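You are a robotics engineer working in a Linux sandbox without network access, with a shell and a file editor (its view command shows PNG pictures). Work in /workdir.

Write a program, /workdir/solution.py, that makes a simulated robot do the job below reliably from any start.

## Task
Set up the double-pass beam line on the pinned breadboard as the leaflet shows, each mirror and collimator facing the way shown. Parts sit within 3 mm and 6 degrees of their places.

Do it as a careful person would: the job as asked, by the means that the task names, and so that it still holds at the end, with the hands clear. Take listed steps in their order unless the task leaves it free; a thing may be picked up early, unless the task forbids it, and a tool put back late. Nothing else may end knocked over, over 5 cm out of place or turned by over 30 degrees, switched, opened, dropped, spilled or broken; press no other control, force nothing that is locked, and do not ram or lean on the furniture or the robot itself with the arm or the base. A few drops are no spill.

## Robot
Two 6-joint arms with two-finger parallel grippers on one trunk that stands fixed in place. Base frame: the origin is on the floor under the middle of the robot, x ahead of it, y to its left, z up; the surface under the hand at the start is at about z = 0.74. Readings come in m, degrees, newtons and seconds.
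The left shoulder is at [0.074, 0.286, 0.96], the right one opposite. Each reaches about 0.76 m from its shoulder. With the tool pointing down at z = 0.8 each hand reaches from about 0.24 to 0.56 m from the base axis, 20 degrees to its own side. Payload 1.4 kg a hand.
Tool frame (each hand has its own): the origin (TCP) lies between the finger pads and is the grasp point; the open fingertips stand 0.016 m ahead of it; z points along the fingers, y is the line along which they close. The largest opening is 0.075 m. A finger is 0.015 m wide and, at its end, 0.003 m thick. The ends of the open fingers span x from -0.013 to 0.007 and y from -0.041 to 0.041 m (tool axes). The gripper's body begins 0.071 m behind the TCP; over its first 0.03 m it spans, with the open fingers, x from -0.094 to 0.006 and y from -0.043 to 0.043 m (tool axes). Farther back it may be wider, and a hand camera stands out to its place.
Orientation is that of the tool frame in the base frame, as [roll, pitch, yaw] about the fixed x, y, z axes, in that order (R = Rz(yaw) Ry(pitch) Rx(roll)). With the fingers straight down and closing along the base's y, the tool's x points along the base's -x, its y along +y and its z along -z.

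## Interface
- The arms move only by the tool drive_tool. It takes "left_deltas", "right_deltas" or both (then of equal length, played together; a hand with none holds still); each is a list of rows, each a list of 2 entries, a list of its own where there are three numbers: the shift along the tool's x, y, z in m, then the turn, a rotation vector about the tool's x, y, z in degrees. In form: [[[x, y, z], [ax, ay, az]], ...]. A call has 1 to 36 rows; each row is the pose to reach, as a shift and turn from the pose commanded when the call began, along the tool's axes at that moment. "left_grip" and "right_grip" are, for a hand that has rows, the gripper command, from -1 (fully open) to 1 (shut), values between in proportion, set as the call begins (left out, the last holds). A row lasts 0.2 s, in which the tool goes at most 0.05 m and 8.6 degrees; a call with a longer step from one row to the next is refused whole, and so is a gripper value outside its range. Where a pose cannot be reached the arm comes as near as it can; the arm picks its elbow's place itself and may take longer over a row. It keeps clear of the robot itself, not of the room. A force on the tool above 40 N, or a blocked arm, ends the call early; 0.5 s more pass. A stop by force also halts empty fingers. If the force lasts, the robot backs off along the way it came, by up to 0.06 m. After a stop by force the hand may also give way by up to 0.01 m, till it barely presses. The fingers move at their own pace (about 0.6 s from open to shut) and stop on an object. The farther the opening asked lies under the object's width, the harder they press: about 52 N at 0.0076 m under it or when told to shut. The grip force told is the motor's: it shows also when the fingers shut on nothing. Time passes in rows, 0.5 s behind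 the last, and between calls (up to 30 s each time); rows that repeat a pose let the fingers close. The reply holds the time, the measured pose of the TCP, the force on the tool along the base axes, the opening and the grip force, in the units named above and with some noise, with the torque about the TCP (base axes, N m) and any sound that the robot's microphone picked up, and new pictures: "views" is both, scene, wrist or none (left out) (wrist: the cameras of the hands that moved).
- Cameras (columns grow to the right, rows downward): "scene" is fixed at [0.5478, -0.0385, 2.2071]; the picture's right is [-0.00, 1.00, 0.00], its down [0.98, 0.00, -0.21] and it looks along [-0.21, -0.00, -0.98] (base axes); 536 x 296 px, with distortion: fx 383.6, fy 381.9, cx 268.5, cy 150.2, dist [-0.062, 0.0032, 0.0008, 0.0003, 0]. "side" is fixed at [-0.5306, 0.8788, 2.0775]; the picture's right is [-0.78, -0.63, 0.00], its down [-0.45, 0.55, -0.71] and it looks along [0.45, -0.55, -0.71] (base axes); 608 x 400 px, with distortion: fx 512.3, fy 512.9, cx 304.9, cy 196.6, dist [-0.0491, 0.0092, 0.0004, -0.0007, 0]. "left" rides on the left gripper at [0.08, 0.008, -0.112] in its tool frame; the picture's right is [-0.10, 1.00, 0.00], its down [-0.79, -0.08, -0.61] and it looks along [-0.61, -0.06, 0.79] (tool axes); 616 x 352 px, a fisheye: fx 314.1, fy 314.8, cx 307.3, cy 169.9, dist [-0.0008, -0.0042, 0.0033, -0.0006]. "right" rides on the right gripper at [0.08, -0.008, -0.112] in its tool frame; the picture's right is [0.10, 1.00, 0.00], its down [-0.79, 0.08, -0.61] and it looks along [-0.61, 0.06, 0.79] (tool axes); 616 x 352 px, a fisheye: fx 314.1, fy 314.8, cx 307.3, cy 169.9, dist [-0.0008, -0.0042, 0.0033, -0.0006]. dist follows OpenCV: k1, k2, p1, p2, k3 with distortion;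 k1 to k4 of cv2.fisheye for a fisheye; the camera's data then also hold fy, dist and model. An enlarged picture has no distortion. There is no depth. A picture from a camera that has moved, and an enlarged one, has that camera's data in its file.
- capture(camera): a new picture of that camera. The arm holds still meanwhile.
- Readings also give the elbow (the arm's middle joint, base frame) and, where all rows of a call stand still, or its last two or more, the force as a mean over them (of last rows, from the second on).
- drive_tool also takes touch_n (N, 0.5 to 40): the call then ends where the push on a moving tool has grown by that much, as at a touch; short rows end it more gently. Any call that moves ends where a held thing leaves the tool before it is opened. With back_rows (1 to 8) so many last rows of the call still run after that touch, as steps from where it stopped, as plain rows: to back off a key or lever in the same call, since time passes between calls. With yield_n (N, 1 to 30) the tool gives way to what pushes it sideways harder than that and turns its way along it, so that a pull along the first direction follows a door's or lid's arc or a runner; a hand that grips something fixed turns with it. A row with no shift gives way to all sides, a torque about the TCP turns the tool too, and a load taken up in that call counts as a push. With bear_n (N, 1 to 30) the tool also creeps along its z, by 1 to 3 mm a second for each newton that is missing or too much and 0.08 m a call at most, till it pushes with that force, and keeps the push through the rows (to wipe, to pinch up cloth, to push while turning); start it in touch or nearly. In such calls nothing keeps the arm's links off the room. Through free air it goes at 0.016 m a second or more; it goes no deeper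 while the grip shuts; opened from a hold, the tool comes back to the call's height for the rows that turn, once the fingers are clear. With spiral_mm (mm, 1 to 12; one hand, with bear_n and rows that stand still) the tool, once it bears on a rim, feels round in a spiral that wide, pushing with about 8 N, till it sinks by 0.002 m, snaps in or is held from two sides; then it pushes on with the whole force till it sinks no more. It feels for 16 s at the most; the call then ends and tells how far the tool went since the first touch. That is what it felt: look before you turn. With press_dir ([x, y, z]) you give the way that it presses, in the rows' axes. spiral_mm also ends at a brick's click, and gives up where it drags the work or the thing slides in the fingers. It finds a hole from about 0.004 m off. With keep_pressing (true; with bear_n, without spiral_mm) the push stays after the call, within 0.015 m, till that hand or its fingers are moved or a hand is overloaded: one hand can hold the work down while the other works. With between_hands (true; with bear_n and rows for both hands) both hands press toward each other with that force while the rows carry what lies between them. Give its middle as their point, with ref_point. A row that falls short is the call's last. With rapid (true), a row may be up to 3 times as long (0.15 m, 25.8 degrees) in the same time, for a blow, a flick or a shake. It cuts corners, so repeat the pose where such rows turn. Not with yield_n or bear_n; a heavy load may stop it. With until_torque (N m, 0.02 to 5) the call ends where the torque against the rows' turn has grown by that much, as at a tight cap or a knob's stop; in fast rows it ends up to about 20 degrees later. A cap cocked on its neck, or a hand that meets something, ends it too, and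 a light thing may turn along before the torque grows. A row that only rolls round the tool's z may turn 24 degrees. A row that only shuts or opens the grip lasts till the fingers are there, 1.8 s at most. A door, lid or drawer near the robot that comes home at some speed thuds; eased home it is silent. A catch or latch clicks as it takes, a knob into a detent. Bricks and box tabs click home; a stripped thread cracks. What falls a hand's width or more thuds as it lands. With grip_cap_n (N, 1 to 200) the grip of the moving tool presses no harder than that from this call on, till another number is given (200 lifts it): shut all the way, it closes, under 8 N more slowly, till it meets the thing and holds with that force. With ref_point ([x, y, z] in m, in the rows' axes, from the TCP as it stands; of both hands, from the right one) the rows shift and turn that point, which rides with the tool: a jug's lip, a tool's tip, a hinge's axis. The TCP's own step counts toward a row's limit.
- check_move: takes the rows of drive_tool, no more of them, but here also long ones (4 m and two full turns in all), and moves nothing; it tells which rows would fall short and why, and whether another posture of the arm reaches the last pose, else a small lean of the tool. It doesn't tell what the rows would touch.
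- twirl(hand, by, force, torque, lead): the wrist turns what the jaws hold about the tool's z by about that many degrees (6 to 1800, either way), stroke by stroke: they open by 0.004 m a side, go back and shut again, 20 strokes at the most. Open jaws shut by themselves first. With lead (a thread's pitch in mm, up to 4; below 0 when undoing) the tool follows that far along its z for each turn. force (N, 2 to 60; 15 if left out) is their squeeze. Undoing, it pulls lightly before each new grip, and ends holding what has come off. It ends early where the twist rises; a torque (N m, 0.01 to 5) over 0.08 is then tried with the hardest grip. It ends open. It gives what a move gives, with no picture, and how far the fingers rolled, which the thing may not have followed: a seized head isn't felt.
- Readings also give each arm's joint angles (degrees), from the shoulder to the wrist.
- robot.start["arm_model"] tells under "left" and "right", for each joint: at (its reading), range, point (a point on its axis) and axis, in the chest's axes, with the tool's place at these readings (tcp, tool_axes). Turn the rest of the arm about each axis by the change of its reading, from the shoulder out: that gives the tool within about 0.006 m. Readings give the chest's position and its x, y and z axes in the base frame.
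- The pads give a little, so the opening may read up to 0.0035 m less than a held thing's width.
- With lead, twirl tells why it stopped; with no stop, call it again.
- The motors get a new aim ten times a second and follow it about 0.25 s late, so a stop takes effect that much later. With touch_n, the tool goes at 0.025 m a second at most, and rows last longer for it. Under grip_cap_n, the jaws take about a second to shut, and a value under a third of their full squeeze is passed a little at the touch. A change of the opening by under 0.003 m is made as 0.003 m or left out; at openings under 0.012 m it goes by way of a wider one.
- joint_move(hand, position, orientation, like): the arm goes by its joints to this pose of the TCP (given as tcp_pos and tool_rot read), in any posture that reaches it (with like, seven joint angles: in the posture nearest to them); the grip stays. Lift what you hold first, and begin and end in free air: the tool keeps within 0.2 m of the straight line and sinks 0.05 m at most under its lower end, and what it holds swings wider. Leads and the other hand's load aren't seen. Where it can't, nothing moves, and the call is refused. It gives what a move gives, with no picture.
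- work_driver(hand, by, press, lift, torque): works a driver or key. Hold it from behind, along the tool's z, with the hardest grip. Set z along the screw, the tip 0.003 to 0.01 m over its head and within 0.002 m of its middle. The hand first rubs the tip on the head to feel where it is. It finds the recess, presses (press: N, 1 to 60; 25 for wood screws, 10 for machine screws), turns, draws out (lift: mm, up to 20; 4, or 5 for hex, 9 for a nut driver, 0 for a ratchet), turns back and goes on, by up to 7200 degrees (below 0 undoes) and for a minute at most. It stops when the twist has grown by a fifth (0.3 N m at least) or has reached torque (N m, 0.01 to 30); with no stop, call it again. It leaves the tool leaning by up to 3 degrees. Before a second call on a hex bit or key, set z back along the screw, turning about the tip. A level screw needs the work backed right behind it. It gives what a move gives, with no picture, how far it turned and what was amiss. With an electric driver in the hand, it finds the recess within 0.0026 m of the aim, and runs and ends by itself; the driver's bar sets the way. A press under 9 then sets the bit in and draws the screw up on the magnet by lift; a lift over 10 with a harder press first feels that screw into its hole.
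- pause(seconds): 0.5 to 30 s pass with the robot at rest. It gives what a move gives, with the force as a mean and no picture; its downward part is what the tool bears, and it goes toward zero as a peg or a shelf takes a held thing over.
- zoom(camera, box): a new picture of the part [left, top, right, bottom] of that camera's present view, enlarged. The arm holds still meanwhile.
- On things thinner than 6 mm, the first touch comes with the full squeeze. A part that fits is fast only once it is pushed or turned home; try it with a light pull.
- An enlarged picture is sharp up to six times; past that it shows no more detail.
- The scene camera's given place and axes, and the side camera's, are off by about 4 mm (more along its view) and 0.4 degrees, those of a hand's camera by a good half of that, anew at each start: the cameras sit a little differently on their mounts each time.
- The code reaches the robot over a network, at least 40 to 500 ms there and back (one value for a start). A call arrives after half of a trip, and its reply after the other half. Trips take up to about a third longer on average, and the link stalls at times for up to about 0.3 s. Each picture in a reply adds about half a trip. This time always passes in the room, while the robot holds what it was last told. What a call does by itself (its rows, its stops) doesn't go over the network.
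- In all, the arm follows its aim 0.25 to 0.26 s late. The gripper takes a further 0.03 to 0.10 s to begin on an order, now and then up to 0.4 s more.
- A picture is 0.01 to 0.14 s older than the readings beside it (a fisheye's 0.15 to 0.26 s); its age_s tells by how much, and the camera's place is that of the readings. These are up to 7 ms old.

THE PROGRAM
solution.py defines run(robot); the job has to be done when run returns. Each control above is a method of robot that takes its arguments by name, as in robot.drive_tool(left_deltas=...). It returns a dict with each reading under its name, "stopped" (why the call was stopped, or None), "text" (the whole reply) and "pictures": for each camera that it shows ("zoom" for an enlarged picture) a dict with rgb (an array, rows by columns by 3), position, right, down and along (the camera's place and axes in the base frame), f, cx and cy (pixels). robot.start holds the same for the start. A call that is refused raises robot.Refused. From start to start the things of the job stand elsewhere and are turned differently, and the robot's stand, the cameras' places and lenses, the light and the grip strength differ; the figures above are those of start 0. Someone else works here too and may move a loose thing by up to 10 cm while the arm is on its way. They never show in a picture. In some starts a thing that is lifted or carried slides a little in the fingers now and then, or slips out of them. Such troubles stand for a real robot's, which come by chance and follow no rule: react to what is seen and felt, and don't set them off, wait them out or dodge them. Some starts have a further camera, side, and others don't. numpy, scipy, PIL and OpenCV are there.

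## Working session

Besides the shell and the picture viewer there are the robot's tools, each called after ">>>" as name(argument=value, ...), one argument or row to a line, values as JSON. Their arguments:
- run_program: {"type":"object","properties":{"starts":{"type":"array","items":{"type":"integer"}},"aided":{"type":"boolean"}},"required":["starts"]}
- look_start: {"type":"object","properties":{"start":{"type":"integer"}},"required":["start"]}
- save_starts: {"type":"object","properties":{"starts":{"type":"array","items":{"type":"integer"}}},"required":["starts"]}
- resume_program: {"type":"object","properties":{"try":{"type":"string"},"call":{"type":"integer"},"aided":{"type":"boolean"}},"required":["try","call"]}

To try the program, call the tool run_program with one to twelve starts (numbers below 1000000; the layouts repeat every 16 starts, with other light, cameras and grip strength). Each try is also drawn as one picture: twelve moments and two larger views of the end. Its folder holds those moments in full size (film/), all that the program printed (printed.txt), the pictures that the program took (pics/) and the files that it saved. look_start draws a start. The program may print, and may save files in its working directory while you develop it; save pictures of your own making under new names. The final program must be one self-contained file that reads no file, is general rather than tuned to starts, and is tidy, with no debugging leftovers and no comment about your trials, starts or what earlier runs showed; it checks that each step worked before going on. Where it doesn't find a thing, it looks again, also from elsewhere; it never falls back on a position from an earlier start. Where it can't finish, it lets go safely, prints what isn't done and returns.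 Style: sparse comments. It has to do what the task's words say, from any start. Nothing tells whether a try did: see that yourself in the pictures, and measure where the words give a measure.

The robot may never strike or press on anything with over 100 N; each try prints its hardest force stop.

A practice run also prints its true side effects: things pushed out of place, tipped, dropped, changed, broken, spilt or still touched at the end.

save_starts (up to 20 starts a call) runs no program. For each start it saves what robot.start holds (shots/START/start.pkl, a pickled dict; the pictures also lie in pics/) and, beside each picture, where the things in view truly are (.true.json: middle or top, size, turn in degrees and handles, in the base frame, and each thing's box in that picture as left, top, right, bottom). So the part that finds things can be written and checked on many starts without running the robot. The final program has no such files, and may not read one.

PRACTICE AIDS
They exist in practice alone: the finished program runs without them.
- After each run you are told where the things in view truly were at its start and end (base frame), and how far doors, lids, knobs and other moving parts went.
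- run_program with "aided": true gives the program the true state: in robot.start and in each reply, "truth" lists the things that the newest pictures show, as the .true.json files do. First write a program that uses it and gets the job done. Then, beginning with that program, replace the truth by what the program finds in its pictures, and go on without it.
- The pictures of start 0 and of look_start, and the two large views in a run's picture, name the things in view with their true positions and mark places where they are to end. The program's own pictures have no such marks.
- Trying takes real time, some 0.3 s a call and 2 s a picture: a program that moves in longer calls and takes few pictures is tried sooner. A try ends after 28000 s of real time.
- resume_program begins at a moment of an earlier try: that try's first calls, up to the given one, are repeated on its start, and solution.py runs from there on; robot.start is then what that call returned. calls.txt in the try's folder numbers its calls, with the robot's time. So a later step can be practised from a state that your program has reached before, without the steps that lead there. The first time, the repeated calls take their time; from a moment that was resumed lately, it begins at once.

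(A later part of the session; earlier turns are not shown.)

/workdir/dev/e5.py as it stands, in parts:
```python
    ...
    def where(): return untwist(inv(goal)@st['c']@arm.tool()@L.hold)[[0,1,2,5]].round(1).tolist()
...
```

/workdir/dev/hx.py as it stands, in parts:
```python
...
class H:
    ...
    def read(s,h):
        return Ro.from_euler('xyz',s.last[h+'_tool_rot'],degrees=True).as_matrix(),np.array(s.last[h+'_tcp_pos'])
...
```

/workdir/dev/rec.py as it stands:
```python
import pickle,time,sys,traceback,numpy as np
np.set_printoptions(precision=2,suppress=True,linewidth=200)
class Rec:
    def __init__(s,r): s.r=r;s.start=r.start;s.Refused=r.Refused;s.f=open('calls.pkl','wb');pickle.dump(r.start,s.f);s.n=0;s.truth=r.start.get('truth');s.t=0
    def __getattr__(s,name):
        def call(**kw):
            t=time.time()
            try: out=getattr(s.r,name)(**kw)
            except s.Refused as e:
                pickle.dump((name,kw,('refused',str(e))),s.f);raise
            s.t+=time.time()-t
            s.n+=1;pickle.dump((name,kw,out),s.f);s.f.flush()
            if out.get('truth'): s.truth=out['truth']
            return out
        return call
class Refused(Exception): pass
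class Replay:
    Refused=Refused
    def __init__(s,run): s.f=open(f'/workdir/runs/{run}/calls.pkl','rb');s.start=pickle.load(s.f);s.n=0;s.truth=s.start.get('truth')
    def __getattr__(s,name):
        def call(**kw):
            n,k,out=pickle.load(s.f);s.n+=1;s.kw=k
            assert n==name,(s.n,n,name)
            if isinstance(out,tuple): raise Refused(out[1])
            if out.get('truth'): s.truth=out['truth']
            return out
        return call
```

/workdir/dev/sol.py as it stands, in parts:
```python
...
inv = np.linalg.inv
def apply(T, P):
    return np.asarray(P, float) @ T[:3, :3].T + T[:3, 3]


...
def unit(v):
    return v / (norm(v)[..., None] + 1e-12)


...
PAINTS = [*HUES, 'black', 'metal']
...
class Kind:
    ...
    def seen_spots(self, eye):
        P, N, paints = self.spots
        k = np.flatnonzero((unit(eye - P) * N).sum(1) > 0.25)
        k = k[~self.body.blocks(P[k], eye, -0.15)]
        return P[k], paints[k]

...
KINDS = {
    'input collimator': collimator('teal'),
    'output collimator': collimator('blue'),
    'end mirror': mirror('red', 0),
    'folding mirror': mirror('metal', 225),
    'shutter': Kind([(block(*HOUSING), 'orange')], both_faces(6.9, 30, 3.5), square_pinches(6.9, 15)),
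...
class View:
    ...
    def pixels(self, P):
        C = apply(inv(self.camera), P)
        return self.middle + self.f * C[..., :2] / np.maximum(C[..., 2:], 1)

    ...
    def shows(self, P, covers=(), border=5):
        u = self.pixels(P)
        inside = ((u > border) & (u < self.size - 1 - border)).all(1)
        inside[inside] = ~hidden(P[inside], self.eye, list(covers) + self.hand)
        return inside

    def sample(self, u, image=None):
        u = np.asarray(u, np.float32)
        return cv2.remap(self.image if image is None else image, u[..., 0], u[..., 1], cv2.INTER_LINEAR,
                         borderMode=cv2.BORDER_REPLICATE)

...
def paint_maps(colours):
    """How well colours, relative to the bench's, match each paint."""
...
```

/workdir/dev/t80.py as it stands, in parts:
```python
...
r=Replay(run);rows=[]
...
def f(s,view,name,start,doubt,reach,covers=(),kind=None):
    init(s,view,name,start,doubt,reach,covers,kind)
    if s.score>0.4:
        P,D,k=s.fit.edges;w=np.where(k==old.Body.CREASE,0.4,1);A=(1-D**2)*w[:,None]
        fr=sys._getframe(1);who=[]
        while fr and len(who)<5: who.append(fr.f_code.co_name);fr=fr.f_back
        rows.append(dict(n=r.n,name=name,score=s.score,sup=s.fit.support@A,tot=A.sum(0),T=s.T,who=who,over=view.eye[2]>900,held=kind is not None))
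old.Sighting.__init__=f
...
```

```bash
cd /workdir/dev; export OMP_NUM_THREADS=1 OPENBLAS_NUM_THREADS=1; pkill xargs; pkill -f t80.py; rm /tmp/even_*.pkl
python3 - <<'E'
s=open('t80.py').read()
s=s.replace("rows.append(dict(n=r.n,","T=s.fit.T;al=old.unit(view.pixels(old.apply(T,P+0.1*D))-view.pixels(old.apply(T,P)))\n        Q,paints=(kind or old.KINDS[name]).seen_spots(old.apply(old.inv(T),view.eye));sh=view.shows(old.apply(T,Q),covers);Q,paints=old.apply(T,Q[sh]),paints[sh];m=old.paint_maps(view.sample(view.pixels(Q)[None],view.rgb)/view.white)[paints,0,range(len(Q))]\n        rows.append(dict(al=al,support=s.fit.support,w=w,paint={old.PAINTS[k]:(int((paints==k).sum()),round(float(m[paints==k].mean()),2)) for k in set(paints)},n=r.n,")
open('t80.py','w').write(s)
E
nohup sh -c 'echo 033_start135 031_start98 031_start101 031_start102 031_start103 031_start104 031_start107 030_start101 030_start107 030_start109 030_start111 029_start101 029_start105 029_start96 | tr " " "\n" | xargs -P2 -n1 python3 t80.py' > o1.txt 2>&1 &
sed -n '150,300p' ../src/p2*.py; sleep 200; cat o1.txt
```

```text
    def grasps(self, rest):
        """Tool poses in the part's frame that suit this rest and the upright one, the widths held, and costs."""
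        grid = np.arange(-50.0, 51)
        x, z = np.meshgrid(grid, grid)
        inside = np.minimum(np.minimum(7.5 - x, 16 - z), (x + 5 + 0.93 * (16 - z)) * 0.73)
        pad, bulk = np.float32([(inside > (0 if rest else 2)) & (z > -14), inside > -3])
        depth = bulk * np.float32(1 + np.maximum(2 - z, 0) ** 2 / 30)

        def headroom(T, width):
            return apply(T, hand_points(round(width)))[:, 2].min() + T[2, 0] * x + T[2, 2] * z

        pinches = self.pinches + self.base_pinches * bool(rest)
        pinches = [(turn('z', direction - 90) @ shift(z=25), *others) for direction, *others in pinches]
        if rest:
            pinches.append((turn('x', 90), self.body.corners[:, 2].min(), self.body.hulls[0].max_bound[2], 1))
        found = []
        for axes, low, high, price in pinches:
            A, width = axes @ shift(y=(low + high) / 2), high - low
            P, Q = (apply(A, np.stack([x, 0 * x + y, z], -1)) for y in (-50, 50))
            spans = list(self.body.crossings(P, Q))
            front = np.max([np.where(a < b, 50 - 100 * a, -50) for a, b in spans], 0) - width / 2
            back = np.max([np.where(a < b, 100 * b - 50, -50) for a, b in spans], 0) - width / 2
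            maps = np.float32([(abs(front) < 0.35) & (abs(back) < 0.35), np.maximum(front, back) > 0.5,
                               np.maximum(front, back) > -width / 2])
            for yaw, lean in product((0, 180), range(-175, 181, 5)):
                R = tool_down(yaw, lean)
                if (self.rests[rest] @ A @ R)[2, 2] > -0.35:
                    continue
                M = R[:3:2, :3:2]
                face, knobs, matter = (cv2.warpAffine(m, np.c_[M, 50 - M @ (50, 50)], (101, 101),
                                                      flags=cv2.INTER_LINEAR | cv2.WARP_INVERSE_MAP) for m in maps)
                area, struck, covered = (cv2.filter2D(m, -1, k, borderType=cv2.BORDER_CONSTANT)
                                         for m, k in ((face, pad), (knobs, bulk), (matter, depth)))
                cost = 2 * (1 - np.minimum(area, 160) / 160) ** 2 + covered / 900 + 0.004 * abs(x)
                if (A @ R)[2, 2] < -0.3:
                    upright = self.release(0, A @ R) if rest else np.eye(4)
                    cost += 0.12 * np.maximum(16 - headroom(upright @ A @ R, width), 0)
                floored = headroom(self.rests[rest] @ A @ R, width + 16) < 1
                cost[(struck > 0.5) | (area < 20) | (covered > 1200) | floored] = np.inf
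                i = np.unravel_index(cost.argmin(), cost.shape)
                if np.isfinite(cost[i]):
                    found.append((A @ R @ shift(x[i], 0, z[i]), width, cost[i] + price))
        return [np.array(column) for column in zip(*found)] or [np.zeros((0, 4, 4)), np.zeros(0), np.zeros(0)]


HOUSING = (-6.9, 6.9, -15, 15, 9.3, 45.9, 1.5, 0.9)


def both_faces(level, height, radius):
    return [disc(0, s * (level + 0.2), 0, height, radius, s) for s in (1, -1)]


def square_pinches(x, y, price=0.2):
    return [(0, -x, x, 0), (90, -y, y, price)]


def collimator(paint):
    return Kind([(block(*HOUSING), paint), (rod(0, -16.2, -6.9, 0, 30, 4, 12), None),
                 (rod(0, -19.9, -16.2, 0, 30, 2.7, 12), None)], [disc(0, 7.1, 0, 30, 4.8, 1)],
                square_pinches(6.9, 15), False)


def mirror(paint, angle):
    solids = [(block(-4, 5, -14, 14, 8, 46, 2, 1.3), paint), (rod(0, -5.45, -4, 0, 30, 10.4, 32), None)]
    solids += [(rod(0, 5, 15.8, -9 * s, 30 + 11 * s, 4, 10), None) for s in (1, -1)]
    return Kind([(apply(turn('z', angle), points), colour) for points, colour in solids], [],
                [(angle, -5.45, 5, 0.6), (angle + 90, -14, 14, 0)], False)


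def posts(foot, top):
    back = np.vstack([block(-6.9, 6.9, 13.3, 17.05, foot, top - 3), block(-6.9, 6.9, 14.5, 17.05, foot, top)])
    jaw = np.vstack([block(3.35, 6.9, 9.35, 13.3, foot, top - 3), block(4.5, 6.9, 9.35, 13.3, foot, top)])
    return [back * (1, s, 1) for s in (1, -1)] + [jaw * (k, s, 1) for s in (1, -1) for k in (1, -1)]


def frame(name, surround=(), step=1.2):
    outline = [(11.4, 0), (12.9, 1.5), (12.9, 43.7), (8.9, 47.7)]
    plate = np.array([(x, s * y, z) for x in (-2.95, 2.95) for s in (1, -1) for y, z in outline])
    return Kind([(plate, name.split()[0])] + [(points, None) for points in surround], both_faces(2.95, 22, 7.3),
                square_pinches(2.95, 12.9, 0.5), base=False, step=step)


KINDS = {
    'input collimator': collimator('teal'),
    'output collimator': collimator('blue'),
    'end mirror': mirror('red', 0),
    'folding mirror': mirror('metal', 225),
    'shutter': Kind([(block(*HOUSING), 'orange')], both_faces(6.9, 30, 3.5), square_pinches(6.9, 15)),
    'modulator': Kind([(block(-11.9, 11.9, -15, 15, 8, 44, 1.4, 0.8), 'purple'),
                       (rod(2, 44, 51.5, 0, 0, 3.4, 12), None)],
                      both_faces(11.9, 30, 2), square_pinches(11.9, 15)),
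    'isolator': Kind([(rod(0, -13.8, 13.8, 0, 29.8, 13.95, 32), 'gold'),
                      (block(-10.8, 10.8, -11.6, 11.6, 8.4, 20.3, 1), 'black')],
                     both_faces(13.8, 29.8, 2.5), square_pinches(13.8, 14, 0.5)),
    'splitter': Kind([(block(-11.8, 11.8, -14.5, 14.5, 40.1, 44.9, 1.2), 'metal'),
                      (block(-9.9, 9.9, -9.9, 9.9, 20.4, 40.1, 0.3), None),
                      (block(-11.7, 11.7, -14.5, 14.5, 8.8, 20.4, 1.3), 'black')], [], square_pinches(11.8, 14.5)),
    'iris': Kind([(rod(0, -3.7, 3.7, 0, 29.8, 14.8, 32), 'black'), (block(-3.7, 3.7, -5.9, 5.9, 8.4, 17, 0.8), 'black'),
                  (rod(2, 42, 53.8, 0, 0, 1.5, 8), None)], both_faces(3.7, 29.8, 8.4), square_pinches(3.7, 14.8, 1.5)),
    'holder': Kind([(points, 'black') for points in posts(8, 34)], [], square_pinches(6.9, 17.05)),
    **{name: frame(name, step=0.6) for name in HOLDER_OF},
}


@cache
def filled_board(stations):
    solids = [apply(T, hull.points) for name, T in (STATIONS[k] for k in stations) for hull in KINDS[name].body.hulls]
    return Body(solids + [BOARD.corners], lines=BOARD.lines, step=BOARD.step)


RACK_POSTS = Body(posts(0, 16))
# A frame together with the slot that it stands in, by the height of its foot.
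SLOTTED = {(name, level): frame(name, surround) for name in HOLDER_OF for level, surround in (
    (RACK_FLOOR, posts(0, 16)), (8, posts(0, POST_HEIGHT) + [BASE - (0, 0, 8)]))}
# Between the fingers a frame shows its rim alone, and the short edges across that tell how it sits.
HELD = {name: frame(name, step=(0.2, 1.5, 1.5)) for name in HOLDER_OF}


class Part:
    def __init__(self, name, T, score=1.0):
        self.name, self.kind, self.T, self.score = name, KINDS[name], T, score
        self.station, self.carries, self.failures = None, 0, []

    @property
    def middle(self):
        return apply(self.T, self.kind.body.centre)

    def dislike(self, arm, grasp):
        """A cost for grasps like those that have failed."""
        return sum(1 + 1.5 * (other is arm) for other, tried in self.failures if tried[:3, 2] @ grasp[:3, 2] > 0.97)

    @property
    def rest(self):
        return int(np.argmax([rest[2, :3] @ self.T[2, :3] for rest in self.kind.rests]))

    @property
    def grasps(self):
        return self.kind.grasps(self.rest)

    @property
    def with_slot(self):
        """How it looks together with the slot that it stands in; None if it stands in none."""
        return SLOTTED.get((self.name, round(self.settled[2, 3]))) if self.T[2, 2] > 0.99 else None

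    @property
    def settled(self):
        """The nearest pose in which it rests on the bench, on the board or in a slot."""
        rest = self.kind.rests[self.rest]
        T = self.T @ inv(rest)
        top, slot = ground(self.middle), 8 if on_board(self.middle) else RACK_FLOOR
        slotted = self.name in HOLDER_OF and not self.rest and T[2, 3] > (top + slot) / 2
031_start98 1209 652
033_start135 870 623
```

```bash
cd /workdir/dev; export OMP_NUM_THREADS=1 OPENBLAS_NUM_THREADS=1
cat > t81.py <<'E'
from rec import *
import glob
rows=[dict(r,run=f[10:-4]) for f in sorted(glob.glob('/tmp/even_*.pkl')) for r in pickle.load(open(f,'rb'))]
a=np.arange(12)*np.pi/12;ways=np.array([np.cos(a),np.sin(a)])
for r in rows:
    A=(r['al']@ways)**4*r['w'][:,None];r['e']=(r['support']@A/A.sum(0)).min()
good=[r for r in rows if r['score']>0.43]
e=np.array([r['e']/r['score'] for r in good]);print(len(good),np.percentile(e,(0,.5,1,2,5,10,50)))
def show(r): print(r['run'][:3]+r['run'][9:],r['n'],r['name'],'%.2f %.2f'%(r['score'],r['e']),r['T'][:3,3].round(),r['T'][2,2].round(1),r['who'][2][:8],'over'*int(r['over']),'held'*r['held'],r['paint'])
if __name__=='__main__':
    ph=[r for r in good if r['run']=='033_start135' and r['name']=='modulator' and r['T'][1,3]<-340]
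    print('phantom',np.array(sorted(r['e'] for r in ph)),len(ph));[show(r) for r in ph[::6]]
    for r in sorted([r for r in good if not any(r is p for p in ph)],key=lambda r:r['e']/r['score'])[:int(sys.argv[1])]: show(r)
E
python3 t81.py 45
```

```text
1241 [0.   0.01 0.04 0.08 0.42 0.71 0.93]
phantom [0.   0.   0.01 0.01 0.01 0.01 0.01 0.01 0.02 0.02 0.02 0.02 0.03 0.03 0.03 0.03 0.03 0.04 0.04 0.04 0.04 0.04 0.04 0.05 0.05 0.06 0.06 0.08 0.08 0.22] 30
033135 139 modulator 0.50 0.22 [  38. -340.   24.] -0.3 identify   {'metal': (99, 0.73), 'purple': (1, 0.0)}
033135 154 modulator 0.73 0.01 [ -63. -348.   41.] -0.9 identify   {'metal': (74, 1.0)}
033135 439 modulator 0.67 0.03 [ -61. -349.   39.] -1.0 locate   {'metal': (90, 1.0)}
033135 471 modulator 0.65 0.02 [ -61. -348.   39.] -1.0 locate   {'metal': (90, 1.0)}
033135 502 modulator 0.51 0.05 [ -61. -348.   39.] -1.0 locate   {'metal': (90, 1.0)}
03198 1049 yellow frame 0.75 0.00 [-183. -180.  -12.] 1.0 locate   {'yellow': (19, 0.89)}
03198 1049 yellow frame 0.85 0.01 [-183. -180.  -17.] 1.0 locate   {'yellow': (19, 1.0)}
03198 1169 green frame 0.80 0.07 [-185. -177.   36.] -1.0 locate   {'green': (17, 1.0)}
033135 145 modulator 0.45 0.05 [  15. -251.   30.] -0.7 identify   {'metal': (90, 0.9)}
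033135 137 modulator 0.66 0.07 [  30. -283.   42.] -0.9 identify   {'metal': (63, 0.63)}
03198 1087 green frame 0.65 0.08 [ -40. -314.   -6.] 1.0 locate  held {'green': (14, 1.0)}
033135 137 modulator 0.64 0.09 [  30. -283.   41.] -0.9 identify   {'metal': (71, 0.6)}
03198 1087 green frame 0.65 0.10 [ -40. -314.   -5.] 1.0 locate  held {'green': (14, 1.0)}
03198 1087 green frame 0.63 0.10 [ -40. -314.   -4.] 1.0 locate  held {'green': (14, 1.0)}
033135 228 iris 0.46 0.08 [  55. -126.    3.] 1.0 press   {'black': (2, 1.0), 'metal': (28, 0.93)}
033135 137 modulator 0.66 0.12 [  31. -282.   41.] -0.9 identify   {'metal': (66, 0.63)}
03198 1017 yellow frame 0.55 0.10 [ -35. -253.   37.] -0.7 identify   {'yellow': (89, 0.84)}
03198 1017 yellow frame 0.45 0.08 [ -52. -258.   37.] -0.9 identify   {'yellow': (56, 0.91)}
03198 1017 yellow frame 0.55 0.10 [ -35. -253.   35.] -0.7 identify   {'yellow': (89, 0.85)}
03198 1149 green frame 0.54 0.10 [ -42. -328.    1.] 0.7 identify   {'green': (20, 0.81)}
03198 714 red frame 0.76 0.16 [  32. -314.   -7.] 1.0 locate  held {'red': (12, 1.0)}
03198 714 red frame 0.74 0.18 [  31. -314.   -6.] 1.0 locate  held {'red': (11, 1.0)}
03198 1038 yellow frame 0.76 0.18 [-189. -173.   36.] -1.0 locate   {'yellow': (89, 1.0)}
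03198 1149 green frame 0.47 0.16 [ -74. -316.   32.] -0.7 identify   {'green': (18, 0.78)}
03198 1015 yellow frame 0.47 0.16 [ -82. -278.   36.] -0.4 identify   {'yellow': (17, 0.43)}
03198 1057 yellow frame 0.50 0.17 [ 46. -82.  46.] 1.0 seat  held {'yellow': (19, 0.86)}
033135 137 modulator 0.56 0.20 [  31. -294.   40.] -0.9 identify   {'metal': (65, 0.5)}
03198 1151 green frame 0.73 0.26 [ -69. -314.   32.] -0.5 locate   {'green': (18, 1.0)}
033135 139 modulator 0.48 0.17 [  32. -335.   36.] -0.9 identify   {'metal': (82, 0.6)}
03198 1019 yellow frame 0.70 0.26 [ -68. -267.   31.] -0.5 locate   {'yellow': (18, 1.0)}
033135 137 modulator 0.69 0.25 [  37. -300.   27.] -0.4 identify   {'metal': (59, 0.68)}
033135 137 modulator 0.69 0.26 [  37. -300.   27.] -0.4 identify   {'metal': (60, 0.7)}
03198 1045 yellow frame 0.93 0.36 [-182. -180.  -17.] 1.0 locate   {'yellow': (19, 1.0)}
03198 1045 yellow frame 0.91 0.36 [-186. -171.   36.] -1.0 locate   {'yellow': (17, 1.0)}
03198 1041 yellow frame 0.90 0.36 [-187. -171.   36.] -1.0 locate   {'yellow': (17, 1.0)}
03198 1049 yellow frame 0.91 0.36 [-186. -171.   36.] -1.0 locate   {'yellow': (17, 1.0)}
03198 1017 yellow frame 0.70 0.28 [ -69. -267.   32.] -0.5 identify   {'yellow': (84, 0.99)}
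03198 1045 yellow frame 0.93 0.38 [-182. -181.  -17.] 1.0 locate   {'yellow': (19, 1.0)}
03198 1049 yellow frame 0.93 0.39 [-182. -181.  -18.] 1.0 locate   {'yellow': (19, 1.0)}
03198 1017 yellow frame 0.71 0.30 [ -69. -267.   31.] -0.5 identify   {'yellow': (84, 0.98)}
03198 1017 yellow frame 0.71 0.30 [ -69. -267.   32.] -0.5 identify   {'yellow': (86, 0.98)}
03198 1149 green frame 0.69 0.29 [ -71. -313.   33.] -0.5 identify   {'green': (88, 0.89)}
03198 1017 yellow frame 0.71 0.30 [ -69. -267.   32.] -0.5 identify   {'yellow': (84, 0.99)}
03198 1054 yellow frame 0.52 0.23 [ 46. -83.  80.] 1.0 perform  held {'yellow': (19, 0.95)}
03198 1149 green frame 0.45 0.21 [ -36. -322.   20.] -0.3 identify   {'green': (13, 0.62)}
03198 1041 yellow frame 0.90 0.43 [-184. -177.  -16.] 1.0 locate   {'yellow': (19, 1.0)}
033135 139 modulator 0.49 0.23 [  37. -339.   26.] -0.4 identify   {'metal': (101, 0.65)}
03198 1149 green frame 0.55 0.27 [ -43. -304.   39.] -0.8 identify   {'green': (88, 0.87)}
03198 1041 yellow frame 0.54 0.27 [-202. -141.    1.] 0.0 locate   {'yellow': (18, 0.72)}
03198 483 modulator 0.47 0.24 [-150. -341.   14.] 0.3 identify   {'metal': (5, 0.6), 'purple': (83, 0.87)}
```

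```bash
cd /workdir/dev; sleep 575; cat o1.txt
```

```text
031_start98 1209 652
033_start135 870 623
031_start102 1318 1051
031_start101 1808 888
031_start103 1103 647
031_start104 1745 1118
031_start107 1456 783
```

```bash
cd /workdir/dev; sleep 500; cat o1.txt; export OMP_NUM_THREADS=1 OPENBLAS_NUM_THREADS=1; python3 - <<'E'
import sys;sys.argv=['',0]
from t81 import *
g=[r for r in good if 'frame' not in r['name'] and not (r['run']=='033_start135' and r['name']=='modulator' and r['T'][2,2]<0.9)]
for up in (0,1):
    h=[r for r in g if (r['T'][2,2]>0.7)==up];print('upright',up,len(h),np.percentile([r['e'] for r in h],(0,1,2,5,10,50)))
    for r in sorted(h,key=lambda r:r['e'])[:(40,14)[up]]: show(r)
E
```

```text
031_start98 1209 652
033_start135 870 623
031_start102 1318 1051
031_start101 1808 888
031_start103 1103 647
031_start104 1745 1118
031_start107 1456 783
030_start107 1674 1214
030_start109 1136 626
030_start101 1923 1046
8359 [0.   0.01 0.05 0.19 0.48 0.64 0.92]
upright 0 152 [0.   0.24 0.28 0.31 0.36 0.6 ]
030101 221 isolator 0.46 0.00 [-114. -150.   39.] -0.9 identify   {'metal': (81, 1.0)}
030101 1405 holder 0.47 0.24 [ -59. -330.   27.] -1.0 identify   {'metal': (99, 0.9)}
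03198 483 modulator 0.47 0.24 [-150. -341.   14.] 0.3 identify   {'metal': (5, 0.6), 'purple': (83, 0.87)}
031103 530 output collimator 0.47 0.28 [-172.  -51.   26.] -0.7 identify   {'metal': (83, 1.0), 'blue': (55, 1.0)}
030101 221 isolator 0.43 0.28 [-167. -142.   35.] -0.9 identify   {'metal': (101, 0.62)}
030101 1614 holder 0.47 0.28 [-204.  -33.   12.] 0.5 identify   {'black': (30, 0.54), 'metal': (48, 0.77)}
030101 221 isolator 0.44 0.29 [-166. -142.   35.] -0.9 identify   {'metal': (99, 0.62)}
031104 764 output collimator 0.44 0.31 [-127. -208.    1.] 0.3 locate   {'metal': (43, 0.38), 'blue': (55, 0.8)}
031101 393 splitter 0.47 0.32 [-185.  114.   32.] -0.7 identify   {'black': (14, 0.97), 'metal': (77, 1.0)}
031101 393 splitter 0.46 0.32 [-186.  114.   35.] -0.7 identify   {'black': (21, 0.98), 'metal': (104, 1.0)}
031104 764 output collimator 0.44 0.32 [-127. -208.   -0.] 0.3 locate   {'metal': (41, 0.36), 'blue': (55, 0.8)}
03198 483 modulator 0.49 0.33 [-142. -340.   16.] -0.1 identify   {'metal': (3, 1.0), 'purple': (82, 0.89)}
031101 445 isolator 0.50 0.33 [-157.  -22.    0.] 0.1 locate   {'black': (1, 1.0), 'metal': (55, 0.88), 'gold': (88, 1.0)}
03198 302 splitter 0.43 0.35 [-224.  183.   11.] -0.3 identify   {'black': (21, 0.99), 'metal': (137, 1.0)}
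030101 1407 holder 0.53 0.35 [  5. -64.  25.] 0.5 identify   {'black': (21, 0.9), 'metal': (9, 0.7)}
03198 483 modulator 0.56 0.36 [-141. -338.   18.] -0.3 identify   {'metal': (3, 0.48), 'purple': (60, 0.95)}
030101 1407 holder 0.54 0.36 [  7. -63.  24.] 0.6 identify   {'black': (21, 0.91), 'metal': (11, 0.99)}
03198 302 splitter 0.45 0.37 [-224.  184.   11.] -0.3 identify   {'black': (14, 0.99), 'metal': (115, 0.99)}
030101 223 isolator 0.54 0.39 [-154.  -85.    2.] 0.0 identify   {'black': (7, 0.97), 'metal': (30, 0.98), 'gold': (37, 0.61)}
030101 1614 holder 0.51 0.39 [-195.  -58.   31.] -0.6 identify   {'black': (15, 0.4), 'metal': (101, 0.55)}
03198 302 splitter 0.56 0.41 [-218.  185.    0.] 0.0 identify   {'black': (14, 1.0), 'metal': (115, 1.0)}
03198 302 splitter 0.56 0.41 [-218.  185.    0.] 0.0 identify   {'black': (21, 0.99), 'metal': (134, 1.0)}
030101 1405 holder 0.48 0.42 [ -60. -328.   36.] -0.9 identify   {'metal': (90, 0.92)}
031107 317 input collimator 0.64 0.42 [  4. 259.  13.] -0.2 identify   {'metal': (104, 1.0), 'teal': (55, 0.88)}
03198 304 splitter 0.65 0.44 [-217.  185.    0.] -0.0 locate   {'black': (25, 1.0), 'metal': (34, 1.0)}
030101 225 isolator 0.48 0.44 [-158.  -86.   -0.] 0.1 locate   {'black': (27, 1.0), 'metal': (32, 1.0), 'gold': (58, 1.0)}
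030101 225 isolator 0.49 0.44 [-158.  -86.   -0.] 0.1 locate   {'black': (27, 1.0), 'metal': (32, 1.0), 'gold': (59, 1.0)}
030101 223 isolator 0.59 0.45 [-156.  -86.    5.] -0.0 identify   {'black': (8, 0.97), 'metal': (40, 1.0), 'gold': (52, 0.64)}
031103 530 output collimator 0.51 0.45 [-171.  -50.    2.] -0.1 identify   {'metal': (73, 0.82), 'blue': (50, 1.0)}
031101 492 splitter 0.65 0.45 [-180.  112.   -0.] 0.0 locate   {'black': (14, 0.87), 'metal': (20, 1.0)}
031101 492 splitter 0.65 0.45 [-180.  112.   -0.] 0.0 locate   {'black': (14, 0.87), 'metal': (20, 1.0)}
031101 492 splitter 0.65 0.45 [-180.  112.   -0.] 0.0 locate   {'black': (14, 0.87), 'metal': (20, 1.0)}
030101 223 isolator 0.60 0.45 [-156.  -86.    6.] -0.0 identify   {'black': (8, 0.96), 'metal': (39, 0.99), 'gold': (51, 0.65)}
03198 483 modulator 0.59 0.46 [-192. -356.   14.] 0.3 identify   {'metal': (9, 0.96), 'purple': (60, 0.95)}
030101 223 isolator 0.59 0.46 [-155.  -85.    3.] -0.0 identify   {'black': (7, 0.97), 'metal': (31, 1.0), 'gold': (35, 0.6)}
031101 445 isolator 0.53 0.46 [-158.  -22.   -0.] 0.1 locate   {'black': (1, 0.35), 'metal': (55, 0.92), 'gold': (88, 1.0)}
031104 193 output collimator 0.57 0.46 [-121. -206.   85.] 0.5 perform   {'metal': (21, 0.98), 'blue': (17, 1.0)}
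030101 223 isolator 0.61 0.46 [-156.  -86.    6.] -0.0 identify   {'black': (7, 0.96), 'metal': (30, 1.0), 'gold': (41, 0.59)}
03198 304 splitter 0.66 0.47 [-217.  185.   -0.] -0.0 locate   {'black': (25, 1.0), 'metal': (34, 1.0)}
031101 442 isolator 0.46 0.47 [-154.  -20.    0.] 0.1 locate   {'black': (6, 1.0), 'metal': (60, 0.96), 'gold': (95, 0.94)}
upright 1 5070 [0.05 0.25 0.32 0.41 0.5  0.65]
031103 196 iris 0.45 0.05 [  53. -125.    3.] 1.0 press   {'black': (1, 1.0), 'metal': (28, 0.91)}
031107 636 holder 0.43 0.07 [-26. -24.  10.] 1.0 seat   {'black': (37, 0.84), 'metal': (46, 0.89)}
033135 228 iris 0.46 0.08 [  55. -126.    3.] 1.0 press   {'black': (2, 1.0), 'metal': (28, 0.93)}
031101 286 holder 0.45 0.10 [-137.   79.   76.] 1.0 perform   {'black': (17, 1.0), 'metal': (11, 1.0)}
031103 196 iris 0.50 0.11 [  51. -125.    2.] 1.0 press   {'black': (3, 1.0), 'metal': (33, 0.88)}
031102 1305 holder 0.68 0.12 [43. 84. -0.] 1.0 confirm   {'black': (23, 0.93), 'metal': (53, 0.96)}
031102 1305 holder 0.72 0.12 [43. 84. -1.] 1.0 sight_se   {'black': (23, 0.92), 'metal': (53, 0.96)}
031102 1305 holder 0.72 0.13 [43. 84. -1.] 1.0 sight_se   {'black': (23, 0.93), 'metal': (53, 0.97)}
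031102 1305 holder 0.69 0.13 [43. 84. -0.] 1.0 sight_se   {'black': (23, 0.93), 'metal': (53, 0.97)}
031101 1556 holder 0.47 0.14 [-43. -20.  -0.] 1.0 put   {'black': (23, 1.0), 'metal': (42, 0.93)}
030101 306 holder 0.46 0.14 [-156.   32.   75.] 1.0 perform   {'black': (16, 0.97), 'metal': (11, 0.95)}
030101 306 holder 0.46 0.14 [-156.   32.   75.] 1.0 perform   {'black': (16, 1.0), 'metal': (11, 0.95)}
030101 306 holder 0.46 0.14 [-156.   32.   75.] 1.0 perform   {'black': (16, 1.0), 'metal': (11, 0.95)}
031104 237 holder 0.44 0.14 [-54. 276. -12.] 1.0 locate   {'black': (39, 1.0), 'metal': (44, 0.94)}
```

```bash
cd /workdir/dev; export OMP_NUM_THREADS=1 OPENBLAS_NUM_THREADS=1; cat o1.txt | tail -4; python3 - <<'E'
import sys;sys.argv=['',0]
from t81 import *
for r in rows:
    if r['run']=='033_start135' and r['over'] and (np.hypot(r['T'][0,3]-126,r['T'][1,3]+214)<20 or np.hypot(r['T'][0,3]+56,r['T'][1,3]-338)<20): show(r)
print()
for r in rows:
    if r['over'] and r['name'] in('modulator',) and r['score']>.6: show(r)
E
grep -n "clamps" -B1 -A3 ../src/p3*.py
```

```text
030_start107 1674 1214
030_start109 1136 626
030_start101 1923 1046
030_start111 1092 618
8952 [0.   0.01 0.06 0.21 0.49 0.65 0.92]
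033135 69 modulator 0.67 0.64 [ 126. -214.  -12.] 1.0 identify over  {'metal': (23, 1.0), 'purple': (30, 1.0)}
033135 69 splitter 0.75 0.72 [ 126. -214.  -12.] 1.0 identify over  {'metal': (59, 0.44)}
033135 329 splitter 0.76 0.73 [ 126. -214.  -12.] 1.0 identify over  {'metal': (59, 0.44)}
033135 337 splitter 0.69 0.57 [-56. 338. -12.] 1.0 identify over  {'black': (24, 1.0), 'metal': (106, 1.0)}
033135 820 modulator 0.67 0.64 [ 126. -214.  -12.] 1.0 identify over  {'metal': (23, 1.0), 'purple': (30, 1.0)}

030101 71 modulator 0.67 0.49 [-231. -199.  -12.] 1.0 identify over  {'metal': (24, 1.0), 'purple': (30, 1.0)}
030107 71 modulator 0.66 0.63 [-171. -191.  -12.] 1.0 identify over  {'metal': (25, 1.0), 'purple': (30, 1.0)}
030109 66 modulator 0.67 0.62 [-167.  -15.  -12.] 1.0 identify over  {'metal': (22, 1.0), 'purple': (43, 1.0)}
030111 67 modulator 0.62 0.58 [ 113. -162.  -12.] 1.0 identify over  {'metal': (52, 0.98), 'purple': (99, 0.79)}
031101 70 modulator 0.66 0.53 [-231. -199.  -12.] 1.0 identify over  {'metal': (24, 1.0), 'purple': (30, 1.0)}
031102 71 modulator 0.62 0.54 [-211. -220.  -12.] 1.0 identify over  {'metal': (24, 1.0), 'purple': (30, 1.0)}
031103 77 modulator 0.70 0.63 [ 124. -214.  -12.] 1.0 identify over  {'metal': (27, 0.99), 'purple': (88, 0.95)}
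031104 70 modulator 0.70 0.58 [-126.  149.  -12.] 1.0 identify over  {'metal': (54, 1.0), 'purple': (99, 0.89)}
031107 73 modulator 0.65 0.63 [-171. -191.  -12.] 1.0 identify over  {'metal': (25, 1.0), 'purple': (30, 1.0)}
03198 84 modulator 0.70 0.63 [-161. -345.  -12.] 1.0 identify over  {'metal': (23, 1.0), 'purple': (30, 1.0)}
03198 433 modulator 0.70 0.63 [-161. -345.  -12.] 1.0 identify over  {'metal': (23, 1.0), 'purple': (30, 1.0)}
033135 69 modulator 0.67 0.64 [ 126. -214.  -12.] 1.0 identify over  {'metal': (23, 1.0), 'purple': (30, 1.0)}
033135 820 modulator 0.67 0.64 [ 126. -214.  -12.] 1.0 identify over  {'metal': (23, 1.0), 'purple': (30, 1.0)}
100-        self.opening, self.angles = reply[self.name + '_width'] * 1000, reply[self.name + '_joint angles']
101:        self.clamps = self.opening > 1.5 and reply[self.name + '_grasp_force'] > 5
102-        q, steps = np.delete(self.angles, 2), np.vstack([np.zeros(6), 0.01 * np.eye(6)])
103-        off = untwist(inv(self.read_pose(reply)) @ forward(self.side, q + steps)) * (0.4, 0.4, 0.4, 0.8, 0.8, 0.8)
104-        J = (off[1:] - off[0]) / 0.01
```

```bash
cd /workdir/dev; export OMP_NUM_THREADS=1 OPENBLAS_NUM_THREADS=1; pkill xargs; pkill -f t80.py; mkdir -p /tmp/old; mv /tmp/even_*.pkl /tmp/old/
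python3 - <<'E'
s=open('t80.py').read()
s=s.replace("Q,paints=old.apply(T,Q[sh]),paints[sh];","hi=Q[sh][:,2]>8.5;Q,paints=old.apply(T,Q[sh]),paints[sh];")
s=s.replace("rows.append(dict(al=al,","g=np.where(hi&(paints==old.PAINTS.index('metal')),-1,paints);fac=[min(min((m[G==k].sum()+2)/((G==k).sum()+3) for k in set(G))/.35,1) for G in (paints,g)]\n        rows.append(dict(fac=fac,top=(int((g==-1).sum()),float(m[g==-1].sum())),al=al,")
open('t80.py','w').write(s)
E
nohup sh -c 'echo 033_start135 027_start96 027_start97 027_start98 027_start99 027_start100 027_start101 027_start102 027_start103 027_start104 027_start105 027_start106 027_start107 031_start101 | tr " " "\n" | xargs -P2 -n1 python3 t80.py' > o1.txt 2>&1 &
sleep 570; cat o1.txt
```

```text
033_start135 870 623
027_start96 1455 765
027_start97 1171 762
027_start98 1200 610
```

```bash
cd /workdir/dev; sleep 560; cat o1.txt; export OMP_NUM_THREADS=1 OPENBLAS_NUM_THREADS=1; python3 - <<'E'
import sys;sys.argv=['',0]
from t81 import *
h=[r for r in rows if r['name'] in('splitter','folding mirror')];print(len(h))
for r in rows:
    if r['fac'][1]<r['fac'][0]-.02: print('-> %.2f'%(r['score']*r['fac'][1]/r['fac'][0]),r['top'][0],round(r['top'][1]),end=' ');show(r)
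for n in('splitter','folding mirror'):
    print(n,np.percentile([(r['top'][1]+2)/(r['top'][0]+3) for r in h if r['name']==n and r['score']>.55],(0,1,2,5,10,50)))
E
```

```text
033_start135 870 623
027_start96 1455 765
027_start97 1171 762
027_start98 1200 610
027_start99 1439 769
027_start100 1466 835
027_start101 1531 750
027_start102 1154 586
027_start103 1026 492
027_start104 1221 653
027_start105 1539 721
7335 [0.   0.08 0.31 0.56 0.73 0.8  0.94]
913
-> 0.33 36 9 027100 82 splitter 0.43 0.40 [-150.  310.  -12.] 1.0 survey over  {'black': (2, 0.0), 'metal': (61, 0.55)}
-> 0.32 36 8 027101 66 splitter 0.43 0.40 [-153. -108.  -12.] 1.0 survey over  {'black': (2, 0.0), 'metal': (65, 0.57)}
-> 0.17 36 3 027101 70 splitter 0.46 0.43 [-230. -200.  -12.] 1.0 survey over  {'black': (2, 0.8), 'metal': (61, 0.46)}
-> 0.39 36 9 027102 70 splitter 0.47 0.49 [-142.   -3.  -12.] 1.0 survey over  {'metal': (60, 0.55)}
-> 0.45 36 9 027102 71 splitter 0.56 0.38 [-132.  -92.  -12.] 1.0 survey over  {'black': (1, 0.0), 'metal': (56, 0.52)}
-> 0.39 36 9 027103 68 splitter 0.50 0.47 [-139.  -44.  -12.] 1.0 survey over  {'black': (2, 0.0), 'metal': (65, 0.55)}
-> 0.18 48 5 027104 66 splitter 0.49 0.43 [-126.  149.  -12.] 1.0 survey over  {'black': (24, 0.81), 'metal': (104, 0.58)}
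-> 0.10 41 1 02796 68 splitter 0.57 0.50 [-212. -334.  -12.] 1.0 survey over  {'black': (17, 0.43), 'metal': (66, 0.39)}
-> 0.21 42 4 02797 63 splitter 0.56 0.53 [-154.  -92.  -12.] 1.0 survey over  {'black': (2, 0.66), 'metal': (69, 0.45)}
-> 0.13 36 2 02798 73 splitter 0.41 0.34 [-141. -236.  -12.] 1.0 survey over  {'black': (3, 0.32), 'metal': (61, 0.45)}
-> 0.09 30 0 02798 606 folding mirror 0.46 0.25 [-186.  102.  -13.] 1.0 approach   {'metal': (104, 0.71)}
-> 0.12 23 0 02798 609 folding mirror 0.47 0.22 [-186.  102.  -13.] 1.0 approach   {'metal': (113, 0.8)}
-> 0.34 48 13 033135 64 splitter 0.41 0.34 [-134.  -47.  -12.] 1.0 identify over  {'black': (24, 0.69), 'metal': (103, 0.66)}
-> 0.26 36 3 033135 69 splitter 0.75 0.72 [ 126. -214.  -12.] 1.0 identify over  {'metal': (59, 0.44)}
-> 0.18 17 0 033135 87 folding mirror 0.54 0.34 [-77. 250. -12.] 1.0 identify over  {'metal': (67, 0.75)}
-> 0.26 36 3 033135 329 splitter 0.76 0.73 [ 126. -214.  -12.] 1.0 identify over  {'metal': (59, 0.44)}
splitter [0.06 0.26 0.77 0.88 0.88 0.98]
folding mirror [0.73 0.78 0.82 0.84 0.87 0.98]
```

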